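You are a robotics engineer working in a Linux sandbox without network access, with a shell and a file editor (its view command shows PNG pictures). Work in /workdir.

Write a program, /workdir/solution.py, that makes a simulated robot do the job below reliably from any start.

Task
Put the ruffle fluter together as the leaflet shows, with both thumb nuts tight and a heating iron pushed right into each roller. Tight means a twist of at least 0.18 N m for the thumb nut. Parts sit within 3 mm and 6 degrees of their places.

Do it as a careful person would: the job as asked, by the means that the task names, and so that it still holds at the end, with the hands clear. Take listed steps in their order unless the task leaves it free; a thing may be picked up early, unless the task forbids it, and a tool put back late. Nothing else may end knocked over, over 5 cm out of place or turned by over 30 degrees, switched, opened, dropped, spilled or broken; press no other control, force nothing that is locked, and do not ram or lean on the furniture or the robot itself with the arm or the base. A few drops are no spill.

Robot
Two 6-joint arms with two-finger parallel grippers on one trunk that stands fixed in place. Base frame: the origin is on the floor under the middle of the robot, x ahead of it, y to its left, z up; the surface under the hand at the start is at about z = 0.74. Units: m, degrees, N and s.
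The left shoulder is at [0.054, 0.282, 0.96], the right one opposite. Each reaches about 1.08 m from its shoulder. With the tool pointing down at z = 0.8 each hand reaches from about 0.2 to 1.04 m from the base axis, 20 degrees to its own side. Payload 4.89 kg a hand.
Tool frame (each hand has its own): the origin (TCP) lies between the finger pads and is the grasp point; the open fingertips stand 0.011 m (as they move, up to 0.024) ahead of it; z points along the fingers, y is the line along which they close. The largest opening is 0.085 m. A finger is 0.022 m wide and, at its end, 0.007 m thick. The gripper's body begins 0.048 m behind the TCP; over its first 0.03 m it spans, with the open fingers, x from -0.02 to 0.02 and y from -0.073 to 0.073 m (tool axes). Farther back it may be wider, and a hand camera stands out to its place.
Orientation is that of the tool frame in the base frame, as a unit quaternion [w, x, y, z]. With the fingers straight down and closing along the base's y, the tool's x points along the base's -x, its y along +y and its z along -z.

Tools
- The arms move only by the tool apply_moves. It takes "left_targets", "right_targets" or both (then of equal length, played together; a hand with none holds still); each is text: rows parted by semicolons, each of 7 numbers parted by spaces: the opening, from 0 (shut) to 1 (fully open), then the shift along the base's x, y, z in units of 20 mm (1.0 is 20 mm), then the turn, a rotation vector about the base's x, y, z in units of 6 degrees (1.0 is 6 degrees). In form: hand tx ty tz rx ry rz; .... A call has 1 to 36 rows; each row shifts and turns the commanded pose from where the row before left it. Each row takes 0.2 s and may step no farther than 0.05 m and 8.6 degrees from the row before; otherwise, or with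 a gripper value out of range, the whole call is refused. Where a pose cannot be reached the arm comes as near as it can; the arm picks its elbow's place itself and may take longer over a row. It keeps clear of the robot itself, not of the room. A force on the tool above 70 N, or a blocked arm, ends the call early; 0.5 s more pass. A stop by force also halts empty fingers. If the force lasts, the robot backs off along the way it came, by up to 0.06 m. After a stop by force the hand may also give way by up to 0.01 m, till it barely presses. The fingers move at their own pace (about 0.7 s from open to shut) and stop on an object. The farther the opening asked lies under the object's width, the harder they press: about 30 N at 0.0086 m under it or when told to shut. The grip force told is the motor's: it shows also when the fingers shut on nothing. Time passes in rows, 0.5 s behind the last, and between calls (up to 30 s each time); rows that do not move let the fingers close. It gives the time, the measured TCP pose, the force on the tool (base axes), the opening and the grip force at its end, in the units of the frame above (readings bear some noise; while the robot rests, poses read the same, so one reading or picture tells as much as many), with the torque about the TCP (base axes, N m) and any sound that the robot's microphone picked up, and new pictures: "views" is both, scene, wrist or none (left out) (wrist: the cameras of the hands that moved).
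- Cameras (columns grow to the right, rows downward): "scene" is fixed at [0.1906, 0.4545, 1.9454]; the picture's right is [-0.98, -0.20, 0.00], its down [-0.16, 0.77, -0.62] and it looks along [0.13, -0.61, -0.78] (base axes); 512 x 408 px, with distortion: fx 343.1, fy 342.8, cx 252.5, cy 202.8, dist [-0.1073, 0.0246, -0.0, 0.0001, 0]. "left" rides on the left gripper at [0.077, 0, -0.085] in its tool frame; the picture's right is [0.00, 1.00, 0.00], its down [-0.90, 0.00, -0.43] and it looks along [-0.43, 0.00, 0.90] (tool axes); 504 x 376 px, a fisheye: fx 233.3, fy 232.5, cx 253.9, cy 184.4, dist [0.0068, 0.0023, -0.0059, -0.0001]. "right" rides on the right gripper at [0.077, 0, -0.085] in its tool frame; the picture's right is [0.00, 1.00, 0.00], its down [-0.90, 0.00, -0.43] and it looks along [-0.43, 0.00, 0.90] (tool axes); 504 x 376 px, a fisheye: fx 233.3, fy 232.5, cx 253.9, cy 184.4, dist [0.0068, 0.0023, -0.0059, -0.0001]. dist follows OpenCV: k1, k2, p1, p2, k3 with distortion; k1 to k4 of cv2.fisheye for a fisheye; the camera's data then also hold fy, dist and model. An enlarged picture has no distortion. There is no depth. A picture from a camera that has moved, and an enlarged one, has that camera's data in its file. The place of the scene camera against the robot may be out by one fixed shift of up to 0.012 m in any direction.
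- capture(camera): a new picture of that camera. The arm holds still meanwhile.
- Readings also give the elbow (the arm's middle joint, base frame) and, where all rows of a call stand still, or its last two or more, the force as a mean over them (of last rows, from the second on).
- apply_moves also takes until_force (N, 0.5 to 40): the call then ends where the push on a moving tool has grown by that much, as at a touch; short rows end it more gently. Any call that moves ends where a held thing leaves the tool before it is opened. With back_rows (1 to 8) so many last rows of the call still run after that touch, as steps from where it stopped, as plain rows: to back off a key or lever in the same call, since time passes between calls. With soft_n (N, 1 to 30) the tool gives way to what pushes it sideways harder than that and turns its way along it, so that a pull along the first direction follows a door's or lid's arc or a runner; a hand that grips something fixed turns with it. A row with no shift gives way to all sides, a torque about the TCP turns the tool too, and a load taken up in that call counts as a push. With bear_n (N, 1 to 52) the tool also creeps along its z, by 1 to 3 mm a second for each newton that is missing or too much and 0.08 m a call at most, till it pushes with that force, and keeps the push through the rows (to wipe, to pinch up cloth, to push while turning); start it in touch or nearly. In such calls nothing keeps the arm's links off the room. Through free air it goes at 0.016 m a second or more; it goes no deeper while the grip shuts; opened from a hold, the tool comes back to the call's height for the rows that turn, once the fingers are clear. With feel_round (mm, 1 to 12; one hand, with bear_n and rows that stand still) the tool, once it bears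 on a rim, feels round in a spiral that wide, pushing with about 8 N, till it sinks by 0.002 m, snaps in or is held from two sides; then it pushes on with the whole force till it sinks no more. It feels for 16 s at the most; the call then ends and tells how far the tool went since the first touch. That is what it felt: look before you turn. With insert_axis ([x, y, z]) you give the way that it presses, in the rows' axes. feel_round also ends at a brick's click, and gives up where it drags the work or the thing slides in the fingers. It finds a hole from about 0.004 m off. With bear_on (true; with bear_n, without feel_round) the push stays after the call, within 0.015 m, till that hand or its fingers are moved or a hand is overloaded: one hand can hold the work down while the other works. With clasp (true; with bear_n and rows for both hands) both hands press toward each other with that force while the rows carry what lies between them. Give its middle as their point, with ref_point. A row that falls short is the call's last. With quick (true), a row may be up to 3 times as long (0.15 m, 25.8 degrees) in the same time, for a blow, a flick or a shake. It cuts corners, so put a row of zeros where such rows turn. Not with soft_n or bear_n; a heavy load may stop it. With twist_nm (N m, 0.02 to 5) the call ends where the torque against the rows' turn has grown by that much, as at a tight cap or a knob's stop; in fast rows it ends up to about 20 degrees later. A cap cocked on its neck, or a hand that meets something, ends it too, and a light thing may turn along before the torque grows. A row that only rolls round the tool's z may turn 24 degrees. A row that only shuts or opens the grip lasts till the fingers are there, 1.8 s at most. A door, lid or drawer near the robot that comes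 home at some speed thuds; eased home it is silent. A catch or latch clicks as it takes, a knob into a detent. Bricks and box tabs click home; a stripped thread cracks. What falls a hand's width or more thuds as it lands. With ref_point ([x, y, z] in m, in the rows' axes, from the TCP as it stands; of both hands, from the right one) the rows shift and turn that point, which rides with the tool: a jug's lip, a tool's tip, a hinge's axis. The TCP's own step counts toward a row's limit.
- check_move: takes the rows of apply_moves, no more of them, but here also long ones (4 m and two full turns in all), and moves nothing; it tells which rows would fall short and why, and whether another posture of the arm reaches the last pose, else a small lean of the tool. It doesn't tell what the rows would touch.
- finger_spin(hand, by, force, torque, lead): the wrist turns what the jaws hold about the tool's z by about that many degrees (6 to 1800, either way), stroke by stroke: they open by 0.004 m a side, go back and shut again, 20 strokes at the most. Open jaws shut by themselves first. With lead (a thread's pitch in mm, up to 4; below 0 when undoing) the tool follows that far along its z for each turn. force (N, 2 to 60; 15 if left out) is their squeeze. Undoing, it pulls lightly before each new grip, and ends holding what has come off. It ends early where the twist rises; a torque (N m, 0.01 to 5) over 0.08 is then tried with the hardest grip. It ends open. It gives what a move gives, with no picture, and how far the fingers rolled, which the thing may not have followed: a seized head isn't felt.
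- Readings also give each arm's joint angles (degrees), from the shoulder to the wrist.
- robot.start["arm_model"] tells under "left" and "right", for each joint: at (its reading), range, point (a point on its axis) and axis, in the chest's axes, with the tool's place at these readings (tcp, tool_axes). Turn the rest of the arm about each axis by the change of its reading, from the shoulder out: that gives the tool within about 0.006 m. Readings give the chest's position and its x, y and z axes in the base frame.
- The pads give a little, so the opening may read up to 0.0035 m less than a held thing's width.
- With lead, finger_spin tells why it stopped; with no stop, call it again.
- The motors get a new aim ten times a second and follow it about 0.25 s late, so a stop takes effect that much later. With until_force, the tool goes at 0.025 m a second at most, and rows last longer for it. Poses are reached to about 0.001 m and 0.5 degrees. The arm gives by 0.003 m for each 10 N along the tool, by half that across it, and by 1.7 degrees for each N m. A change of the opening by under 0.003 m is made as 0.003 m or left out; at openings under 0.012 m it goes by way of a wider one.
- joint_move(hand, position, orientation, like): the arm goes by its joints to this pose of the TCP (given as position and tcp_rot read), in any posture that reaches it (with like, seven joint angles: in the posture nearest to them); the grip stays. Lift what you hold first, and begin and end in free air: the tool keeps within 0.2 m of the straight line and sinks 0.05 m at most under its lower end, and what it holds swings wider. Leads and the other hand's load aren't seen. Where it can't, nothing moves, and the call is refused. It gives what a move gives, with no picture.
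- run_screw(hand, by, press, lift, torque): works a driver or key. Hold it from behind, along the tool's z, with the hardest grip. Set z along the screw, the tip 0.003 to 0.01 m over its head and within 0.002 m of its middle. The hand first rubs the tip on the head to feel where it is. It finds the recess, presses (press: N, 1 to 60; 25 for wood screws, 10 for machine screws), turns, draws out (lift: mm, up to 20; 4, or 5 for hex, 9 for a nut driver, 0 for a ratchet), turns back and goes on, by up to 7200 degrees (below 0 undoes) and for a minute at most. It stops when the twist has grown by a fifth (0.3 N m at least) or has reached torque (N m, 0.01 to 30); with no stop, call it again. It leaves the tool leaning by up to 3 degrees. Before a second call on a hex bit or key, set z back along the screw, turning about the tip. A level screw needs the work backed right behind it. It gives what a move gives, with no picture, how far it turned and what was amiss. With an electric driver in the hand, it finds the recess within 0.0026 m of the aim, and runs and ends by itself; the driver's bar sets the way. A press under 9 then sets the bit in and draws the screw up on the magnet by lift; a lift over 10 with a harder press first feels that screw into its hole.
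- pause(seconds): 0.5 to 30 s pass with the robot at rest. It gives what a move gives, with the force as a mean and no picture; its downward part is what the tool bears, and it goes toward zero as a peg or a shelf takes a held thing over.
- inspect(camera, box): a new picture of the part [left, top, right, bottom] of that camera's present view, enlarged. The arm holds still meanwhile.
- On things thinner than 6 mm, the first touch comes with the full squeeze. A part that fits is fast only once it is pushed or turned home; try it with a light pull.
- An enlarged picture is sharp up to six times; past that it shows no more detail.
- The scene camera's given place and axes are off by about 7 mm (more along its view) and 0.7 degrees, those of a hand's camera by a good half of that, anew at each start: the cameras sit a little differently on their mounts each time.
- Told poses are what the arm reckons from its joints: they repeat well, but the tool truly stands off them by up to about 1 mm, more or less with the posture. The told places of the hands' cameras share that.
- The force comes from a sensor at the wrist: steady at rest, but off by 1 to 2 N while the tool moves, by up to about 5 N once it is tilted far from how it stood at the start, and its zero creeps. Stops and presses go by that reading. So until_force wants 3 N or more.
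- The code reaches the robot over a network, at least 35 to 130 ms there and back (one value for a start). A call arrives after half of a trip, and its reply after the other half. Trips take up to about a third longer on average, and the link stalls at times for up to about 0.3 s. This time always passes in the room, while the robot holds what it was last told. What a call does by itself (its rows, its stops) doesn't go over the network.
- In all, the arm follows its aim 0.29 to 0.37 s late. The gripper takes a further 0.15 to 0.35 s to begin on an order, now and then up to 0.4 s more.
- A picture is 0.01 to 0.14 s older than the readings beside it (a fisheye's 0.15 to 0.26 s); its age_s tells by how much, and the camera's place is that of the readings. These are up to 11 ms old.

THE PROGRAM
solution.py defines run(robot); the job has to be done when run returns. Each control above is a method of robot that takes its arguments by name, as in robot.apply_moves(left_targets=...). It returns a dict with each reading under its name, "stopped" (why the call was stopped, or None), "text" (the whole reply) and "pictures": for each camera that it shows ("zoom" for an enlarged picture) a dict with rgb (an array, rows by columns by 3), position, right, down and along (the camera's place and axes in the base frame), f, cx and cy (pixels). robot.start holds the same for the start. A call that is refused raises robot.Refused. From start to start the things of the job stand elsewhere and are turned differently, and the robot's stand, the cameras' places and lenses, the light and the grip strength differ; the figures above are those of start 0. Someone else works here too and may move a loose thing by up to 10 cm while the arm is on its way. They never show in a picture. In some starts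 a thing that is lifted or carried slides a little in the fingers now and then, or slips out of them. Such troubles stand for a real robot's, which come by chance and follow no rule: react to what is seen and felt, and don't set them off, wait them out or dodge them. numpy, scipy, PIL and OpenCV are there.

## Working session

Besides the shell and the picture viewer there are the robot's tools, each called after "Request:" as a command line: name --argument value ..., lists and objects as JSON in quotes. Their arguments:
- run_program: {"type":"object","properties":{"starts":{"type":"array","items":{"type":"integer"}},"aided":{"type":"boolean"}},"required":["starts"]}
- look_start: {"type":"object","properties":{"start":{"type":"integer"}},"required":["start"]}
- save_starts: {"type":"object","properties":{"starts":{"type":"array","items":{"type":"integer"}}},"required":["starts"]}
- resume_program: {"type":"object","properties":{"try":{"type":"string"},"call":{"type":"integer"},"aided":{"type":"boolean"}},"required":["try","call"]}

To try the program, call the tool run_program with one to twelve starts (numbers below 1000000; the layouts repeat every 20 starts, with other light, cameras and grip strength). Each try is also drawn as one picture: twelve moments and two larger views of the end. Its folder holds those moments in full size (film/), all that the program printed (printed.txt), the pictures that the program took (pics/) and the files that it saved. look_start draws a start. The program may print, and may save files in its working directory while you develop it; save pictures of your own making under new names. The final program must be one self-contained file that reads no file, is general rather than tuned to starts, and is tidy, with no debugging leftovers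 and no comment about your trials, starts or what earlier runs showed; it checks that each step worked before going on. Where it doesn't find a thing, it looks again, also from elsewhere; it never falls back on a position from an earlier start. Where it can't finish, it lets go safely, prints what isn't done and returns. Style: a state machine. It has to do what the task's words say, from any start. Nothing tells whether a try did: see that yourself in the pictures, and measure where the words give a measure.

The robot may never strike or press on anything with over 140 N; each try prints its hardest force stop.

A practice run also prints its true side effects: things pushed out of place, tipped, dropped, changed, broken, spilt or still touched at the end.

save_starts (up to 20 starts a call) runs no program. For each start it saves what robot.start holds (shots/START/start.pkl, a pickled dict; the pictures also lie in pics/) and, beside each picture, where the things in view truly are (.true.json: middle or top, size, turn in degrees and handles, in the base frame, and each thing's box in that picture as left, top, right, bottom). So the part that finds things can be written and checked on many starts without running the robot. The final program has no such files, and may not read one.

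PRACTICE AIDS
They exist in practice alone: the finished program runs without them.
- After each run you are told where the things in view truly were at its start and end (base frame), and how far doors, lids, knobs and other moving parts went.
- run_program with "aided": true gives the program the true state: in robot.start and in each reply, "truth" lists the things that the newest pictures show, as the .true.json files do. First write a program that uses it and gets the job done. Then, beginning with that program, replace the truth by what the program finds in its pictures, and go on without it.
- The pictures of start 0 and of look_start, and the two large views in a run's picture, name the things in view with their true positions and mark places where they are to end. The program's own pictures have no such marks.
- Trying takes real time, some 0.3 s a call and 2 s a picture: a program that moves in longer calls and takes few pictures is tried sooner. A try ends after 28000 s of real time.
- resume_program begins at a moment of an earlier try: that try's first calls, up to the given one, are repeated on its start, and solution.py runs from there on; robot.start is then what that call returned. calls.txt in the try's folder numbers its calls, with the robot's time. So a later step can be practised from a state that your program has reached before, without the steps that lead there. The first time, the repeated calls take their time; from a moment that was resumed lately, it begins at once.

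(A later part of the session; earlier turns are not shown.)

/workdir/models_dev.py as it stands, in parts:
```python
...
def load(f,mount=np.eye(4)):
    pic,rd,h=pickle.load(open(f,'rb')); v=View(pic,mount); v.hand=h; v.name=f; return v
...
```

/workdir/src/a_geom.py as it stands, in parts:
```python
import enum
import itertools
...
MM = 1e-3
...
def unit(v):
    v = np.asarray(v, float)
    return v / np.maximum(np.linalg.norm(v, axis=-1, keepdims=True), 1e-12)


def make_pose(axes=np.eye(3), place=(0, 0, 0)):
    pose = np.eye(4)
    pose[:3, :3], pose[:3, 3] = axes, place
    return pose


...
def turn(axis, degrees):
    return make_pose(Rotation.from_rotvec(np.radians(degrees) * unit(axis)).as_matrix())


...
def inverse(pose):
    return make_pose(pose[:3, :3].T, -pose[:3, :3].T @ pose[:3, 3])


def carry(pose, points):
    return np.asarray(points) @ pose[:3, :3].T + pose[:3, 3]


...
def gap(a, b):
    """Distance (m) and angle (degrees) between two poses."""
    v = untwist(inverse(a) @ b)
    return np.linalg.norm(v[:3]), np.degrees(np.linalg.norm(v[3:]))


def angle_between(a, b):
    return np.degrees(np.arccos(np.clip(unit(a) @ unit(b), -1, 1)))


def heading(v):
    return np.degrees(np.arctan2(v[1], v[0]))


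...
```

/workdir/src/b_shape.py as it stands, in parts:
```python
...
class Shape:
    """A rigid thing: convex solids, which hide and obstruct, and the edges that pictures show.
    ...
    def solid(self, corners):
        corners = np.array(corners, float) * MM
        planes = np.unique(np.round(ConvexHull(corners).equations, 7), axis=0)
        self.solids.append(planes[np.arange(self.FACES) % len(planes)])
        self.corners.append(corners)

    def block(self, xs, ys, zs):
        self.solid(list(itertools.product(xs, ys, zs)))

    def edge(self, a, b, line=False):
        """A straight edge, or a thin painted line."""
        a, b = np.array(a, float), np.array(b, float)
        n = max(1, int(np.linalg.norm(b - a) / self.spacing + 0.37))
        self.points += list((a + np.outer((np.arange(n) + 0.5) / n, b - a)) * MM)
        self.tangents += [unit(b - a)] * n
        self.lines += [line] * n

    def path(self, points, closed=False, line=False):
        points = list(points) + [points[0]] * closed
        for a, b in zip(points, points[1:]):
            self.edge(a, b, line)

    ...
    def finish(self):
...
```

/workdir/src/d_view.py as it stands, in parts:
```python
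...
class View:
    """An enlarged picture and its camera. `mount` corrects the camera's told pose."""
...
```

```bash
cd /workdir && sed -n '/STEPS/,$p' runs/010_start0/printed.txt | cut -c1-900 | head -24; sed -i "s#views=\[load(f) for f in sorted(glob.glob('runs/009_start0/cal\*.pkl'))+sorted(glob.glob('runs/006_start0/base\*.pkl'))\]#views=[load(f) for f in sorted(glob.glob('runs/010_start0/cal*.pkl'))]#" chk.py && python3 chk.py
```

```text
STEPS
0 0.2 [-0.9  0.6  1.1] | 0 0.2 [-1.1  0.6  1.1] | 0 0.2 [-1.3  0.6  1.1] | 0 0.2 [-1.5  0.6  1.1] | 0 0.5 [-0.7 -0.2  1.3] | 0 0.5 [-1.3 -0.2  1.3] | 0 -0.2 [-1.  -0.2  1.3] | 0 -0.2 [-0.9 -0.2  1.3] | 0 -0.2 [-0.6 -0.2  1.3] | 0 -0.5 [-0.1 -0.2  1.3] | 0 -0.5 [-1.2  0.6  1.3] | 0 1 [-0.8 -0.1  1.5] | 0 -1 [-0.7 -0.4  1.3] | 
1 0.2 [-0.7  0.4  1.4] | 1 0.2 [-0.7  0.2  1.5] | 1 0.2 [-0.7 -0.   1.4] | 1 0.2 [-0.7 -0.2  1.4] | 1 0.5 [-1.   0.4  1.2] | 1 0.5 [-1.  -0.1  1.2] | 1 -0.2 [-1.   0.1  1.2] | 1 -0.2 [-1.   0.3  1.2] | 1 -0.2 [-1.   0.5  1.2] | 1 -0.5 [-1.1 -0.1  1.2] | 1 -0.5 [-1.1  0.4  1.2] | 1 1 [-1.1  0.3  1.2] | 1 -1 [-1.   0.5  1.2] | 
2 0.2 [-1.   0.6  1. ] | 2 0.2 [-1.   0.6  0.8] | 2 0.2 [-1.   0.6  0.6] | 2 0.2 [-1.   0.6  0.4] | 2 0.5 [-0.9  0.4  1. ] | 2 0.5 [-0.9  0.4  0.4] | 2 -0.2 [-0.9  0.4  0.6] | 2 -0.2 [-0.9  0.4  0.8] | 2 -0.2 [-0.9  0.4  1. ] | 2 -0.5 [-0.9  0.4  1.6] | 2 -0.5 [-1.   0.5  1. ] | 2 1 [-0.9  0.5  1.2] | 2 -1 [-1.   0.5  1.1] | 
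TOUCH
right -> [ 0.36 -0.1   0.78] [0.3592, -0.0996, 0.7817] None [29.0, 17.3, 0.0, 133.4, 150.5, 89.9, 29.3]
1 stopped in row 29 (right hand): the force on the tool changed by as much as was asked; the commanded pose now lies on the row's line, as far along as the tool got [0.359, -0.0999, 0.7507] [0.2, 0.7, 0.6] 0.0852 0.3 [0.359, -0.0999, 0.7507] [0.0, 0.4, 0.3] 150.8
   back [0.3587, -0.0997, 0.7795] [0.2, -0.9, -0.2]
0.85 stopped in row 23 (right hand): the force on the tool changed by as much as was asked; the commanded pose now lies on the row's line, as far along as the tool got [0.3587, -0.0996, 0.7555] [0.9, 0.2, 0.9] 0.0724 0.4 [0.3587, -0.0996, 0.7555] [0.8, 0.4, 1.1] 159.7
   back [0.3587, -0.1004, 0.7799] [0.2, 0.4, -0.4]
0.6 stopped in row 18 (right hand): the force on the tool changed by as much as was asked; the commanded pose now lies on the row's line, as far along as the tool got [0.3588, -0.1004, 0.7606] [0.7, 0.0, 0.7] 0.0512 0.1 [0.3588, -0.1004, 0.7606] [0.8, 0.3, 0.5] 167.6
   back [0.3586, -0.1002, 0.7801] [0.3, -0.1, 0.0]
0.45 stopped in row 17 (right hand): the force on the tool changed by as much as was asked; the commanded pose now lies on the row's line, as far along as the tool got [0.3587, -0.1002, 0.7626] [0.1, 0.1, 0.7] 0.0384 0.1 [0.3587, -0.1002, 0.7626] [0.4, -0.1, 0.3] 175.2
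   back [0.3587, -0.1002, 0.7799] [0.7, 0.0, 0.2]
0.35 stopped in row 16 (right hand): the force on the tool changed by as much as was asked; the commanded pose now lies on the row's line, as far along as the tool got [0.3586, -0.1, 0.7634] [0.3, -0.7, 0.6] 0.0304 0.0 [0.3586, -0.1, 0.7634] [0.2, -0.3, -0.2] 182.7
   back [0.3585, -0.1001, 0.7801] [0.6, -0.5, -0.3]
0.22 stopped in row 16 (right hand): the force on the tool changed by as much as was asked; the commanded pose now lies on the row's line, as far along as the tool got [0.3587, -0.0998, 0.7641] [0.2, -0.4, 0.8] 0.0184 0.1 [0.3587, -0.0998, 0.7641] [0.2, -0.4, 0.7] 190.1
   back [0.3583, -0.0998, 0.7795] [0.5, 0.0, -0.5]
0.1 stopped in row 16 (right hand): the force on the tool changed by as much as was asked; the commanded pose now lies on the row's line, as far along as the tool got [0.3588, -0.0995, 0.7642] [-0.1, 0.0, 0.3] 0.0088 0.1 [0.3588, -0.0995, 0.7642] [-0.3, -0.1, 0.0] 197.4
   back [0.3588, -0.0999, 0.7796] [-0.3, 0.2, 0.4]
0 stopped in row 16 (right hand): the force on the tool changed by as much as was asked; the commanded pose now lies on the row's line, as far along as the tool got [0.3589, -0.0998, 0.7638] [0.4, 0.3, 0.6] 0.0 24.1 [0.3589, -0.0998, 0.7638] [0.6, 0.3, 0.6] 205.1
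   back [0.359, -0.1, 0.78] [-0.4, -0.2, -0.3]
clock: 207.0
left_position: [0.4996, 0.4498, 1.0503]
/cal00_0.pkl right [ 0.7  0.5 -0.5] [-0.7  0.5  0.5] [ 0.44  0.24  0.35  0.06 -0.07 -0.01] 0.21
/cal01_0.pkl right [ 0.6  0.4 -0.7] [-0.6  0.4  0.7] [ 0.6  -0.16  0.09  0.07 -0.11 -0.05] 0.27
/cal02_0.pkl right [ 0.4  0.4 -0.4] [-0.4  0.4  0.4] [ 0.34 -0.01  0.08  0.03  0.03  0.07] 0.26
/cal03_0.pkl right [ 0.7  0.4 -0.4] [-0.7  0.4  0.4] [ 0.31  0.18  0.49  0.03 -0.03  0.01] 0.24
/cal04_0.pkl right [ 0.4  0.3 -0.5] [-0.4  0.3  0.5] [ 0.35 -0.17  0.46 -0.03 -0.04  0.02] 0.25
/cal05_0.pkl right [ 0.3  0.5 -0.4] [-0.5 -0.2  0.4] [ 0.25  0.58  0.71  0.13  0.03 -0.02] 0.25
/cal06_0.pkl right [ 0.3  0.2 -0.6] [0.1 0.3 0.6] [-0.03 -0.13  0.07 -0.08  0.06  0.02] 0.29
/cal07_0.pkl right [ 0.7  0.6 -0.4] [-0.4  0.6  0.8] [ 0.44  0.71  0.48 -0.06  0.01 -0.02] 0.25
/cal08_0.pkl right [ 0.8  0.3 -0.3] [-0.9  0.3 -0.1] [ 0.83 -0.41  0.85 -0.04 -0.08  0.09] 0.25
/cal09_0.pkl right [ 0.6  1.1 -0.8] [-0.7 -0.2  1.2] [-0.75  0.47  0.06  0.01  0.02  0.  ] 0.3
/cal10_0.pkl right [ 0.8  0.  -0.4] [0.  0.7 0.5] [ 1.03  0.48  0.02 -0.08  0.05 -0.03] 0.31
/cal11_0.pkl left [0.1 0.5 0.4] [-0.1  0.5 -0.4] [ 0.19 -0.34 -0.11  0.04 -0.02 -0.04] 0.29
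/cal12_0.pkl left [-0.1  0.2  0.3] [ 0.1  0.2 -0.3] [ 0.49 -0.26 -0.12  0.08 -0.08 -0.08] 0.32
/cal13_0.pkl left [0.3 0.7 0.8] [-0.3  0.7 -0.8] [-0.19  0.13  0.02  0.02  0.08  0.1 ] 0.31
/cal14_0.pkl left [0.1 0.7 0.2] [-0.1  0.7 -0.2] [ 0.12 -0.2  -0.07  0.03  0.01 -0.03] 0.29
/cal15_0.pkl left [0.3 0.3 0.5] [-0.3  0.3 -0.5] [ 0.2  -0.32  0.06 -0.08  0.01 -0.  ] 0.28
/cal16_0.pkl left [-0.1  0.9  0.5] [-0.9  0.3 -0.5] [-0.71  0.4   0.43  0.07  0.09 -0.01] 0.3
/cal17_0.pkl left [-0.   0.5  0.5] [ 0.5  0.1 -0.5] [-0.75 -1.13  0.22 -0.1   0.07  0.03] 0.35
/cal18_0.pkl left [0.4 0.6 0.7] [-0.7  0.6 -0.3] [-0.07  1.16  0.11 -0.15  0.1  -0.02] 0.29
/cal19_0.pkl left [-0.2  0.7  0.3] [ 0.3  0.7 -0.2] [ 0.13 -1.35  0.45 -0.07 -0.05  0.04] 0.3
/cal20_0.pkl left [0.4 0.6 0.4] [-0.8 -0.2  0. ] [-1.87  1.31  0.28 -0.05  0.1   0.01] 0.34
/cal21_0.pkl left [-0.3  0.   0.5] [-0.2 -0.2 -0.5] [ 1.24 -0.72 -0.08 -0.06  0.04 -0.02] 0.33
right 0 1878 [ 1.38 -1.23 -2.67 -0.41  0.01  0.28] [ 0.22  0.18  1.59  0.   -0.03 -0.  ] [0. 0.]
right 1 1878 [ 1.38 -1.23 -2.66 -0.41  0.01  0.28] [ 0.22  0.18  1.59  0.   -0.03 -0.  ] [-0.  0.]
right 2 1863 [ 1.39 -1.21 -3.06 -0.4   0.    0.28] [ 0.22  0.18  1.58  0.   -0.03 -0.  ] [0.0008 0.0029]
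left 0 2028 [ 0.17  3.08 -2.58  0.08 -0.16 -0.16] [-0.86 -0.28  2.54 -0.    0.05  0.12] [0. 0.]
left 1 2028 [ 0.17  3.08 -2.52  0.08 -0.16 -0.16] [-0.86 -0.28  2.54 -0.    0.05  0.12] [-0.0002  0.    ]
left 2 2017 [ 0.17  3.1  -2.86  0.08 -0.16 -0.16] [-0.86 -0.28  2.52 -0.01  0.05  0.12] [0.0005 0.0026]
```

```bash
cd /workdir
cat > src/c_parts.py <<'E'
# ---------------------------------------------------------------- the fluter and the gripper
# The fluter's axes: x along the rollers towards the crank, y to the rear, z up from the table.

FORK, STUD, STUD_TOP = 58, 19, 131


def frame_shape(spacing):
    shape = Shape(spacing)

    def ring(x0, x1, y0, y1, z):
        return [(x0, y0, z), (x1, y0, z), (x1, y1, z), (x0, y1, z)]

    shape.block((-85, 85), (-70, 46), (0, 11.5))
    shape.path(ring(-84.7, 84.7, -69.6, 45.6, 11.5), closed=True)
    shape.path(ring(-80, 80, -65, 41, 12), closed=True, line=True)
    for side in (-1, 1):
        x = side * FORK
        for y in (-57, 33):
            shape.arc(np.array([side * 73, y, 13.1]), X, Y, 3.7)
        shape.block((x - 6, x + 6), (-25, 25), (12, 33.8))
        shape.path(ring(x - 6, x + 6, -25, 25, 12), closed=True)
        shape.path(ring(x - 6, x + 6, -12, 12, 33.8), closed=True)
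        for rear in (-1, 1):
            foot = ring(x - 5.95, x + 5.95, rear * 12, rear * 25, 33.8)
            neck = ring(x - 5.95, x + 5.95, rear * 12, rear * 25, 104.8)
            head = ring(x - 4.05, x + 4.05, rear * 14, rear * 25, 108.8)
            shape.solid(foot + neck + head)
            shape.path(neck[3:] + neck[:3])
            shape.path(head, closed=True)
            for k in range(4):
                shape.path([foot[k] if k < 2 else (*foot[k][:2], 12), neck[k], head[k]])
        for px, py, foot, tip in ((x, STUD, 108.8, STUD_TOP - 0.2), (x, -STUD, 108.8, 117.8),
                                  (side * 20, -45, 12, 29.9)):
            shape.rod((px, py, foot), (px, py, tip - 1.2), 3, rims=(False, True))
            shape.arc(np.array([px, py, tip]), X, Y, 1.8)
    return shape.finish()


def slider_shape(height, groove_below, groove_above):
    """A block with two flanges at either end, which runs between the posts of a fork."""
    shape = Shape(1.8)
    half, slot, core, end, groove = 9.4, 6.45, 11.55, 15.95, 7.3
    shape.block((-half, half), (-core, core), (groove * groove_below, height - groove * groove_above))
    for rear in (-1, 1):
        shape.block((-half, half), (rear * groove, rear * core), (0, height))
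        for side in (-1, 1):
            shape.block((side * slot, side * half), (rear * core, rear * end), (0, height))
        corners = [(x, rear * y) for x, y in ((-half, end), (-slot, end), (-slot, core),
                                              (slot, core), (slot, end), (half, end))]
        for corner in corners:
            shape.edge((*corner, 0), (*corner, height))
        for z, grooved in ((0, groove_below), (height, groove_above)):
            inner = rear * groove * grooved
            shape.path([(*p, z) for p in [(-half, inner), *corners, (half, inner)]], closed=grooved)
    for z, grooved, inward in ((0, groove_below, Z), (height, groove_above, -Z)):
        for side in (-1, 1) if grooved else ():
            shape.arc(np.array([side * half, 0, z]), Y, inward, groove, 180)
    return shape.finish()


def roller_shape(crank):
    shape = Shape(2.5)
    shape.rod((-47, 0, 0), (47, 0, 0), 14.5)
    shape.rod((-47, 0, 0), (-72, 0, 0), 7, rims=(False, True))
    shape.rod((47, 0, 0), (72, 0, 0), 7, rims=(False, True))
    shape.arc(-72 * X, Y, Z, 4.5)
    if crank:
        shape.box((71.8, 76.5), (-7, 7), (-34.5, 8.5))
        shape.rod((76.5, 0, -28), (103, 0, -28), 4, 7, rims=(False, False))
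        shape.rod((103, 0, -28), (110.5, 0, -28), 7, 4, rims=(False, True))
    else:
        shape.arc(72 * X, Y, Z, 4.5)
    return shape.finish()


def iron_shape():
    """Its origin is at the shoulder of the handle."""
    shape = Shape(2)
    shape.rod((0, 0, 0), (100, 0, 0), 4, rims=(False, True))
    shape.rod((-25.5, 0, 0), (0, 0, 0), 6.8)
    return shape.finish()


def yoke_shape():
    shape = Shape(2.5)
    shape.box((-69.9, 69.9), (-26.9, 26.9), (0, 6.8))
    shape.box((-24.6, 24.6), (-7, 7), (6.8, 26.3))
    for side, rear in itertools.product((-1, 1), repeat=2):
        shape.arc(np.array([side * FORK, rear * STUD, 6.9]), X, Y, 3.7)
    return shape.finish()


def nut_shape():
    shape = Shape(1.5)
    shape.rod((0, 0, 0), (0, 0, 5), 8)
    shape.rod((0, 0, 5), (0, 0, 15.7), 12.7)
    for z in (0, 16):
        shape.arc(z * Z, X, Y, 3.2)
    return shape.finish()


def feed_shape():
    shape = Shape(2.5)
    shape.box((-35.9, 35.9), (-14.9, 14.9), (0, 47.9))
    for side in (-1, 1):
        shape.box((side * 32.1, side * 35.9), (-14.9, 14.9), (47.9, 53.7))
        for z in (0, 47.9):
            shape.arc(np.array([side * 20, 0, z]), X, Y, 3.6)
    return shape.finish()


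FULL_OPENING = 85 * MM
CAMERA = make_pose(np.array([[0, -0.9026, -0.4305], [1, 0, 0], [0, -0.4305, 0.9026]]), (0.077, 0, -0.085))


def tip_reach(opening):
    """How far the fingertips stand ahead of the TCP."""
    return np.interp(opening / MM, (0, 18, 30, 38, 51, 62, 72, 85),
                     (24.0, 24.1, 23.4, 22.6, 20.6, 18.4, 15.6, 10.8)) * MM


@functools.lru_cache(maxsize=None)
def gripper_shape(opening_mm):
    shape = Shape(5)
    half, tip = opening_mm / 2, tip_reach(opening_mm * MM) / MM
    driver = np.interp(opening_mm, (0, 42, 85), (57, 63, 64)), np.interp(opening_mm, (0, 42, 85), (-64, -76, -88))

    def link(width, *joints):
        shape.solid([(x, side * y + dy, z + dz) for y, z in joints for x in (-width, width)
                     for dy, dz in ((-6.5, 0), (0, 6.5), (6.5, 0), (0, -6.5))])

    for side in (-1, 1):
        shape.solid([(sx * x, side * y, z) for sx in (-1, 1) for y in (half, half + 7)
                     for x, z in ((8, tip), (11, tip - 3), (11, tip - 38))])
        shape.block((-8, 8), (side * (half + 7), side * (half + 14)), (tip - 45, tip - 6))
        link(19.5, (12.7, -77), (half + 9, tip - 44))
        link(14, (half + 9, tip - 44), (half + 27, tip - 51))
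        link(14, (half + 27, tip - 51), driver)
    shape.solid([(x, s * y, z) for x in (-19.5, 19.5) for s in (-1, 1) for y, z in ((21, -48), (44, -82), (60, -100))])
    shape.rod((0, 0, -96), (0, 0, -290), 41)
    shape.block((-56, -29), (-18, 18), (-118, -79))
    shape.block((64, 101), (-15, 15), (-119, -87))
    return shape.finish()


E
sed -i 's/^import enum$/import enum\nimport functools/' src/a_geom.py
cat > src/e_arm.py <<'E'
# ---------------------------------------------------------------- arms

class Trouble(Exception):
    """A step did not go as meant; the job takes stock and tries again."""


DOWN = np.diag([-1.0, 1.0, -1.0])


def tool_axes(yaw, lean):
    """Fingers down, turned by yaw (degrees) and then leant by the rotation vector `lean`."""
    return Rotation.from_rotvec(lean).as_matrix() @ turn(Z, yaw)[:3, :3] @ DOWN


class Arm:
    """One arm with its gripper and camera."""

    LONGEST, SHORTEST, OFFSET, WRIST, HAND = 0.812, 0.2, 0.134, 0.1, 0.242

    def __init__(self, robot, side):
        self.robot, self.side = robot, side
        self.sign = 1 if side == "left" else -1
        chest = np.array(robot.start["chest position"])
        self.base = chest + robot.start["arm_model"][side]["point"][0]
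        self.lens = robot.start["pictures"][side]
        self.mount = np.eye(4)
        self.told_camera = CAMERA
        self.asked = FULL_OPENING
        self.still = False
        self.read(robot.start)

    def read(self, reply):
        w, x, y, z = reply[self.side + "_tcp_rot"]
        self.pose = make_pose(Rotation.from_quat([x, y, z, w]).as_matrix(), reply[self.side + "_position"])
        self.force = np.array(reply[self.side + "_force"])
        self.torque = np.array(reply[self.side + "_ft_torque"])
        self.opening = reply[self.side + "_grip_width"]
        self.squeeze = reply[self.side + "_grasp_force"]
        self.text = reply["text"]
        return reply

    def linkage(self, pose):
        """The middles of the two wrist joints, and the hand's roll (degrees), at a tool pose."""
        outer = pose[:3, 3] - self.HAND * pose[:3, 2]
        out = (outer - self.base)[:2]
        pan = np.arctan2(out[1], out[0]) + self.sign * np.arcsin(min(1, self.OFFSET / np.linalg.norm(out)))
        across = np.array([-np.sin(pan), np.cos(pan), 0])
        forward = unit(np.cross(pose[:3, 2], across))
        inner = outer - self.WRIST * forward + self.sign * self.OFFSET * across
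        roll = np.arctan2(-pose[:3, 1] @ -forward, -pose[:3, 0] @ forward)
        return outer, inner, np.degrees(roll), angle_between(pose[:3, 2], across)

    def slack(self, pose):
        """How far (m) the pose lies inside the arm's range; negative if outside."""
        _, inner, roll, bend = self.linkage(pose)
        span = np.linalg.norm(inner - self.base)
        return min(self.LONGEST - span, span - self.SHORTEST,
                   (170 - abs(roll)) * 2 * MM, (65 - abs(bend - 90)) * 2 * MM)

    def bearing(self, place):
        """The direction (degrees) in which the arm stretches to that place."""
        out = (np.asarray(place) - self.base)[:2]
        return heading(out) + self.sign * np.degrees(np.arcsin(min(1, self.OFFSET / np.linalg.norm(out))))

    def yaw_and_lean(self, pose):
        axis = np.cross(-Z, pose[:3, 2])
        lean = unit(axis) * np.radians(angle_between(-Z, pose[:3, 2]))
        yaw = heading(-Rotation.from_rotvec(-lean).apply(pose[:3, 0]))
        ahead = self.bearing(pose[:3, 3] - self.HAND * pose[:3, 2])
        return ahead + (yaw - ahead + 180) % 360 - 180, lean

    def way(self, start, end, step):
        """Poses from start to end on a straight line, turning so that the wrist stays in its range."""
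        (yaw0, lean0), (yaw1, lean1) = self.yaw_and_lean(start), self.yaw_and_lean(end)
        if gap(start, end)[1] < 20:
            yaw1 = yaw0 + (yaw1 - yaw0 + 180) % 360 - 180
        degrees = np.hypot(yaw1 - yaw0, np.degrees(np.linalg.norm(lean1 - lean0)))
        n = int(max(gap(start, end)[0] / step, degrees / 7.5)) + 1
        return [make_pose(tool_axes(yaw0 + s * (yaw1 - yaw0), lean0 + s * (lean1 - lean0)),
                          start[:3, 3] + s * (end[:3, 3] - start[:3, 3])) for s in np.arange(1, n + 1) / n]

    def play(self, poses, **options):
        """Runs through the poses. Gives the reason if the robot stopped on the way."""
        rows, last = [], self.pose
        for pose in poses:
            spin = Rotation.from_matrix(pose[:3, :3] @ last[:3, :3].T).as_rotvec(degrees=True)
            row = (self.asked / FULL_OPENING, *(pose[:3, 3] - last[:3, 3]) / 0.02, *spin / 6)
            rows.append(" ".join(f"{v:.5f}" for v in row))
            last = pose
        self.still = False
        for first in range(0, len(rows), 36):
            targets = {self.side + "_targets": ";".join(rows[first:first + 36])}
            stopped = self.read(self.robot.apply_moves(**targets, **options))["stopped"]
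            if stopped:
                return stopped
        return None

    def move(self, *waypoints, step=0.04, **options):
        poses, last = [], self.pose
        for waypoint in waypoints:
            poses += self.way(last, waypoint, step)
            last = waypoint
        return self.play(poses, **options)

    def go(self, *waypoints, step=0.04):
        """A move through free air."""
        stopped = self.move(*waypoints, step=step)
        if stopped:
            raise Trouble(f"the {self.side} hand was stopped: {stopped}")
        if gap(self.pose, waypoints[-1])[0] > 8 * MM:
            raise Trouble(f"the {self.side} hand fell short of its aim")

    def trim(self, pose, within=0.4 * MM):
        """Takes out the small error that the joints' friction leaves."""
        for _ in range(4):
            distance, angle = gap(self.pose, pose)
            if distance < within and angle < 0.3:
                return
            self.go(pose)

    def set_opening(self, opening):
        self.asked = float(np.clip(opening, 0, FULL_OPENING))
        self.play([self.pose] * 3)

    def rest(self):
        if not self.still:
            self.read(self.robot.pause(seconds=0.6))
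            self.still = True

    def camera(self, pose=None):
        return (self.pose if pose is None else pose) @ self.told_camera @ self.mount

    def look(self, point, radius):
        """An enlarged picture of the ball of that radius round the point."""
        self.rest()
        local = carry(inverse(self.camera()), point)
        off_axis = np.radians(angle_between(Z, local))
        centre = (self.lens["cx"], self.lens["cy"]) + self.lens["f"] * off_axis * unit(local[:2])
        half = max(42, self.lens["f"] * np.arctan(radius / np.linalg.norm(local)))
        size = np.array(self.lens["rgb"].shape[1::-1])
        centre = np.clip(centre, 40, size - 40)
        box = np.r_[np.maximum(centre - half, 0), np.minimum(centre + half, size)]
        reply = self.robot.inspect(camera=self.side, box=[int(round(v)) for v in box])
        view = View(reply["pictures"]["zoom"], self.mount)
        self.told_camera = make_pose(CAMERA[:3, :3], carry(inverse(self.pose), view.told[:3, 3]))
        view.arm, view.tool = self, view.told @ inverse(self.told_camera)
        view.hiders = [(gripper_shape(round(self.opening / MM)), view.tool)]
        return view

    def viewpoint(self, point, distance, slant=0, azimuth=0, above_axis=16):
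        """The tool pose from which the camera sees the point from that distance, on a ray that
        leaves the vertical by `slant` degrees, towards `azimuth` degrees off the arm's own bearing."""
        yaw = self.bearing(point) + azimuth
        axes = turn(Z, yaw)[:3, :3] @ turn(Y, 25.5 - above_axis - slant)[:3, :3] @ DOWN
        ray = carry(turn(Z, yaw) @ turn(Y, -slant), -Z)
        return make_pose(axes, point - distance * ray - axes @ CAMERA[:3, 3])

    def steepest_viewpoint(self, point, distance, azimuth=0, least_slant=5):
        for slant in range(least_slant, 56, 5):
            pose = self.viewpoint(point, distance, slant, azimuth)
            if self.slack(pose) > 0.01:
                return pose
        return None


E
cat > build.py <<'E'
import sys,glob
def build(extra=None,out='/workdir/solution.py',only=None):
    fs=sorted(glob.glob('/workdir/src/*.py'))
    s=''.join(open(f).read() for f in fs if only is None or f.split('/')[-1][0] in only)
    if extra: s+='\n\n'+open(extra).read()
    open(out,'w').write(s.rstrip('\n')+'\n')
if __name__=='__main__':
    build(sys.argv[1] if len(sys.argv)>1 else None,only=sys.argv[2] if len(sys.argv)>2 else None)
E
cat > t_survey.py <<'E'
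import pickle
def run(robot):
    arms={s:Arm(robot,s) for s in('left','right')}
    out=[]; orig=robot.inspect
    class R:
        def __getattr__(s,k): return getattr(robot,k)
        def inspect(s,**k):
            r=orig(**k); s.last=r['pictures']['zoom']; return r
    rr=R()
    for a in arms.values(): a.robot=rr
    home=lambda a:make_pose(DOWN,(0.42,a.sign*0.58,1.1))
    arms['left'].go(home(arms['left']))
    for side,ys in(('right',(-0.31,-0.07)),('left',(0.17,0.41))):
        a=arms[side]
        for y,xs in zip(ys,((0.43,0.67,0.91),(0.91,0.67,0.43))):
            for x in xs:
                P=np.array([x,y,0.75]); T=a.steepest_viewpoint(P,0.40)
                a.go(T); v=a.look(P,0.15); out.append((rr.last,side,a.pose,P))
                o,i,roll,bend=a.linkage(a.pose)
                print(side,x,y,np.round(a.pose[:3,3],3),round(roll,1),round(bend,1),round(np.linalg.norm(i-a.base),3),[l for l in a.text.split('\n') if l.startswith(side+'_joint')]) if 0 else None
        a.go(home(a))
    pickle.dump(out,open('tiles.pkl','wb'))
E
python3 build.py t_survey.py && python3 - <<'E'
exec(open('/workdir/solution.py').read())
class R: start=pickle.load(open('/workdir/shots/0/start.pkl','rb'))
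import glob
for f in sorted(glob.glob('/workdir/runs/010_start0/cal*.pkl'))[4:22:2]:
    pic,rd,h=pickle.load(open(f,'rb')); a=Arm(R,h); a.read(rd); o,i,roll,bend=a.linkage(a.pose); j=rd[h+'_joint angles']
    print(h,j,round(roll,1),round(bend,1),round(np.linalg.norm(i-a.base),4),round(np.sqrt(.425**2+.392**2+2*.425*.392*np.cos(np.radians(j[3]))),4),np.round(a.yaw_and_lean(a.pose)[0],1), np.abs(tool_axes(*a.yaw_and_lean(a.pose))-a.pose[:3,:3]).max()<1e-6)
for h,ys in(('right',(-0.31,-0.07)),('left',(0.17,0.41))):
    a=Arm(R,h)
    for y in ys:
        for x in(.43,.67,.91): T=a.steepest_viewpoint(np.array([x,y,.75]),.4); print(h,x,y,np.round(T[:3,3],3),np.round(T[:3,2],2))
E
```

```text
right [19.3, 28.1, 0.0, 79.6, 107.7, 90.0, 19.3] 19.3 90.0 0.6281 0.628 0.0 True
right [24.6, 24.6, 0.0, 87.9, 112.5, 89.9, 104.6] 104.7 89.9 0.5884 0.5886 -80.0 True
right [17.5, 38.3, 0.0, 63.2, 77.5, 82.7, 16.0] 15.9 82.7 0.6959 0.6961 0.1 True
right [42.9, 37.9, 0.0, 72.1, 97.4, 117.5, 116.2] 116.1 117.5 0.6607 0.6608 -70.1 True
left [26.1, 21.5, 0.0, 92.6, 114.1, 90.0, 26.2] -26.2 90.1 0.5651 0.565 0.1 True
left [37.0, 20.0, 0.0, 74.2, 94.2, 90.0, 37.2] -37.2 90.1 0.6521 0.6519 0.1 True
left [34.9, 37.0, 0.0, 68.5, 105.4, 90.1, 114.8] -114.8 89.9 0.6759 0.6756 79.9 True
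left [49.4, 22.5, 0.0, 112.7, 159.7, 115.7, 43.5] -43.6 64.3 0.4539 0.4535 -0.1 True
left [49.9, 56.9, 0.0, 37.0, 78.3, 115.7, 123.2] -123.1 64.3 0.7751 0.7749 69.7 True
right 0.43 -0.31 [ 0.465 -0.312  1.058] [-0.08  0.01 -1.  ]
right 0.67 -0.31 [ 0.705 -0.311  1.058] [-0.08  0.   -1.  ]
right 0.91 -0.31 [ 0.891 -0.309  1.059] [ 0.1 -0.  -1. ]
right 0.43 -0.07 [ 0.461 -0.053  1.058] [-0.07 -0.04 -1.  ]
right 0.67 -0.07 [ 0.703 -0.059  1.058] [-0.07 -0.03 -1.  ]
right 0.91 -0.07 [ 0.866 -0.081  1.056] [ 0.18  0.04 -0.98]
left 0.43 0.17 [0.464 0.16  1.058] [-0.08  0.02 -1.  ]
left 0.67 0.17 [0.705 0.164 1.058] [-0.08  0.01 -1.  ]
left 0.91 0.17 [0.865 0.176 1.056] [ 0.18 -0.02 -0.98]
left 0.43 0.41 [0.463 0.422 1.058] [-0.07 -0.03 -1.  ]
left 0.67 0.41 [0.704 0.417 1.058] [-0.08 -0.02 -1.  ]
left 0.91 0.41 [0.891 0.407 1.059] [ 0.09  0.01 -1.  ]
```

```bash
cd /workdir; ls; wc -l src/*.py t_survey.py; cat build.py
```

```text
build.py
chk.py
fit_frame.py
fit_frame2.py
fit_frame3.py
fit_parts.py
lib0.py
models_dev.py
mont.py
pics
runs
shots
solution.py
src
start0
t_survey.py
tile.py
tri.py
truth.py
v
   86 src/a_geom.py
  103 src/b_shape.py
  145 src/c_parts.py
  180 src/d_view.py
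  165 src/e_arm.py
   22 t_survey.py
  701 total
import sys,glob
def build(extra=None,out='/workdir/solution.py',only=None):
    fs=sorted(glob.glob('/workdir/src/*.py'))
    s=''.join(open(f).read() for f in fs if only is None or f.split('/')[-1][0] in only)
    if extra: s+='\n\n'+open(extra).read()
    open(out,'w').write(s.rstrip('\n')+'\n')
if __name__=='__main__':
    build(sys.argv[1] if len(sys.argv)>1 else None,only=sys.argv[2] if len(sys.argv)>2 else None)
```

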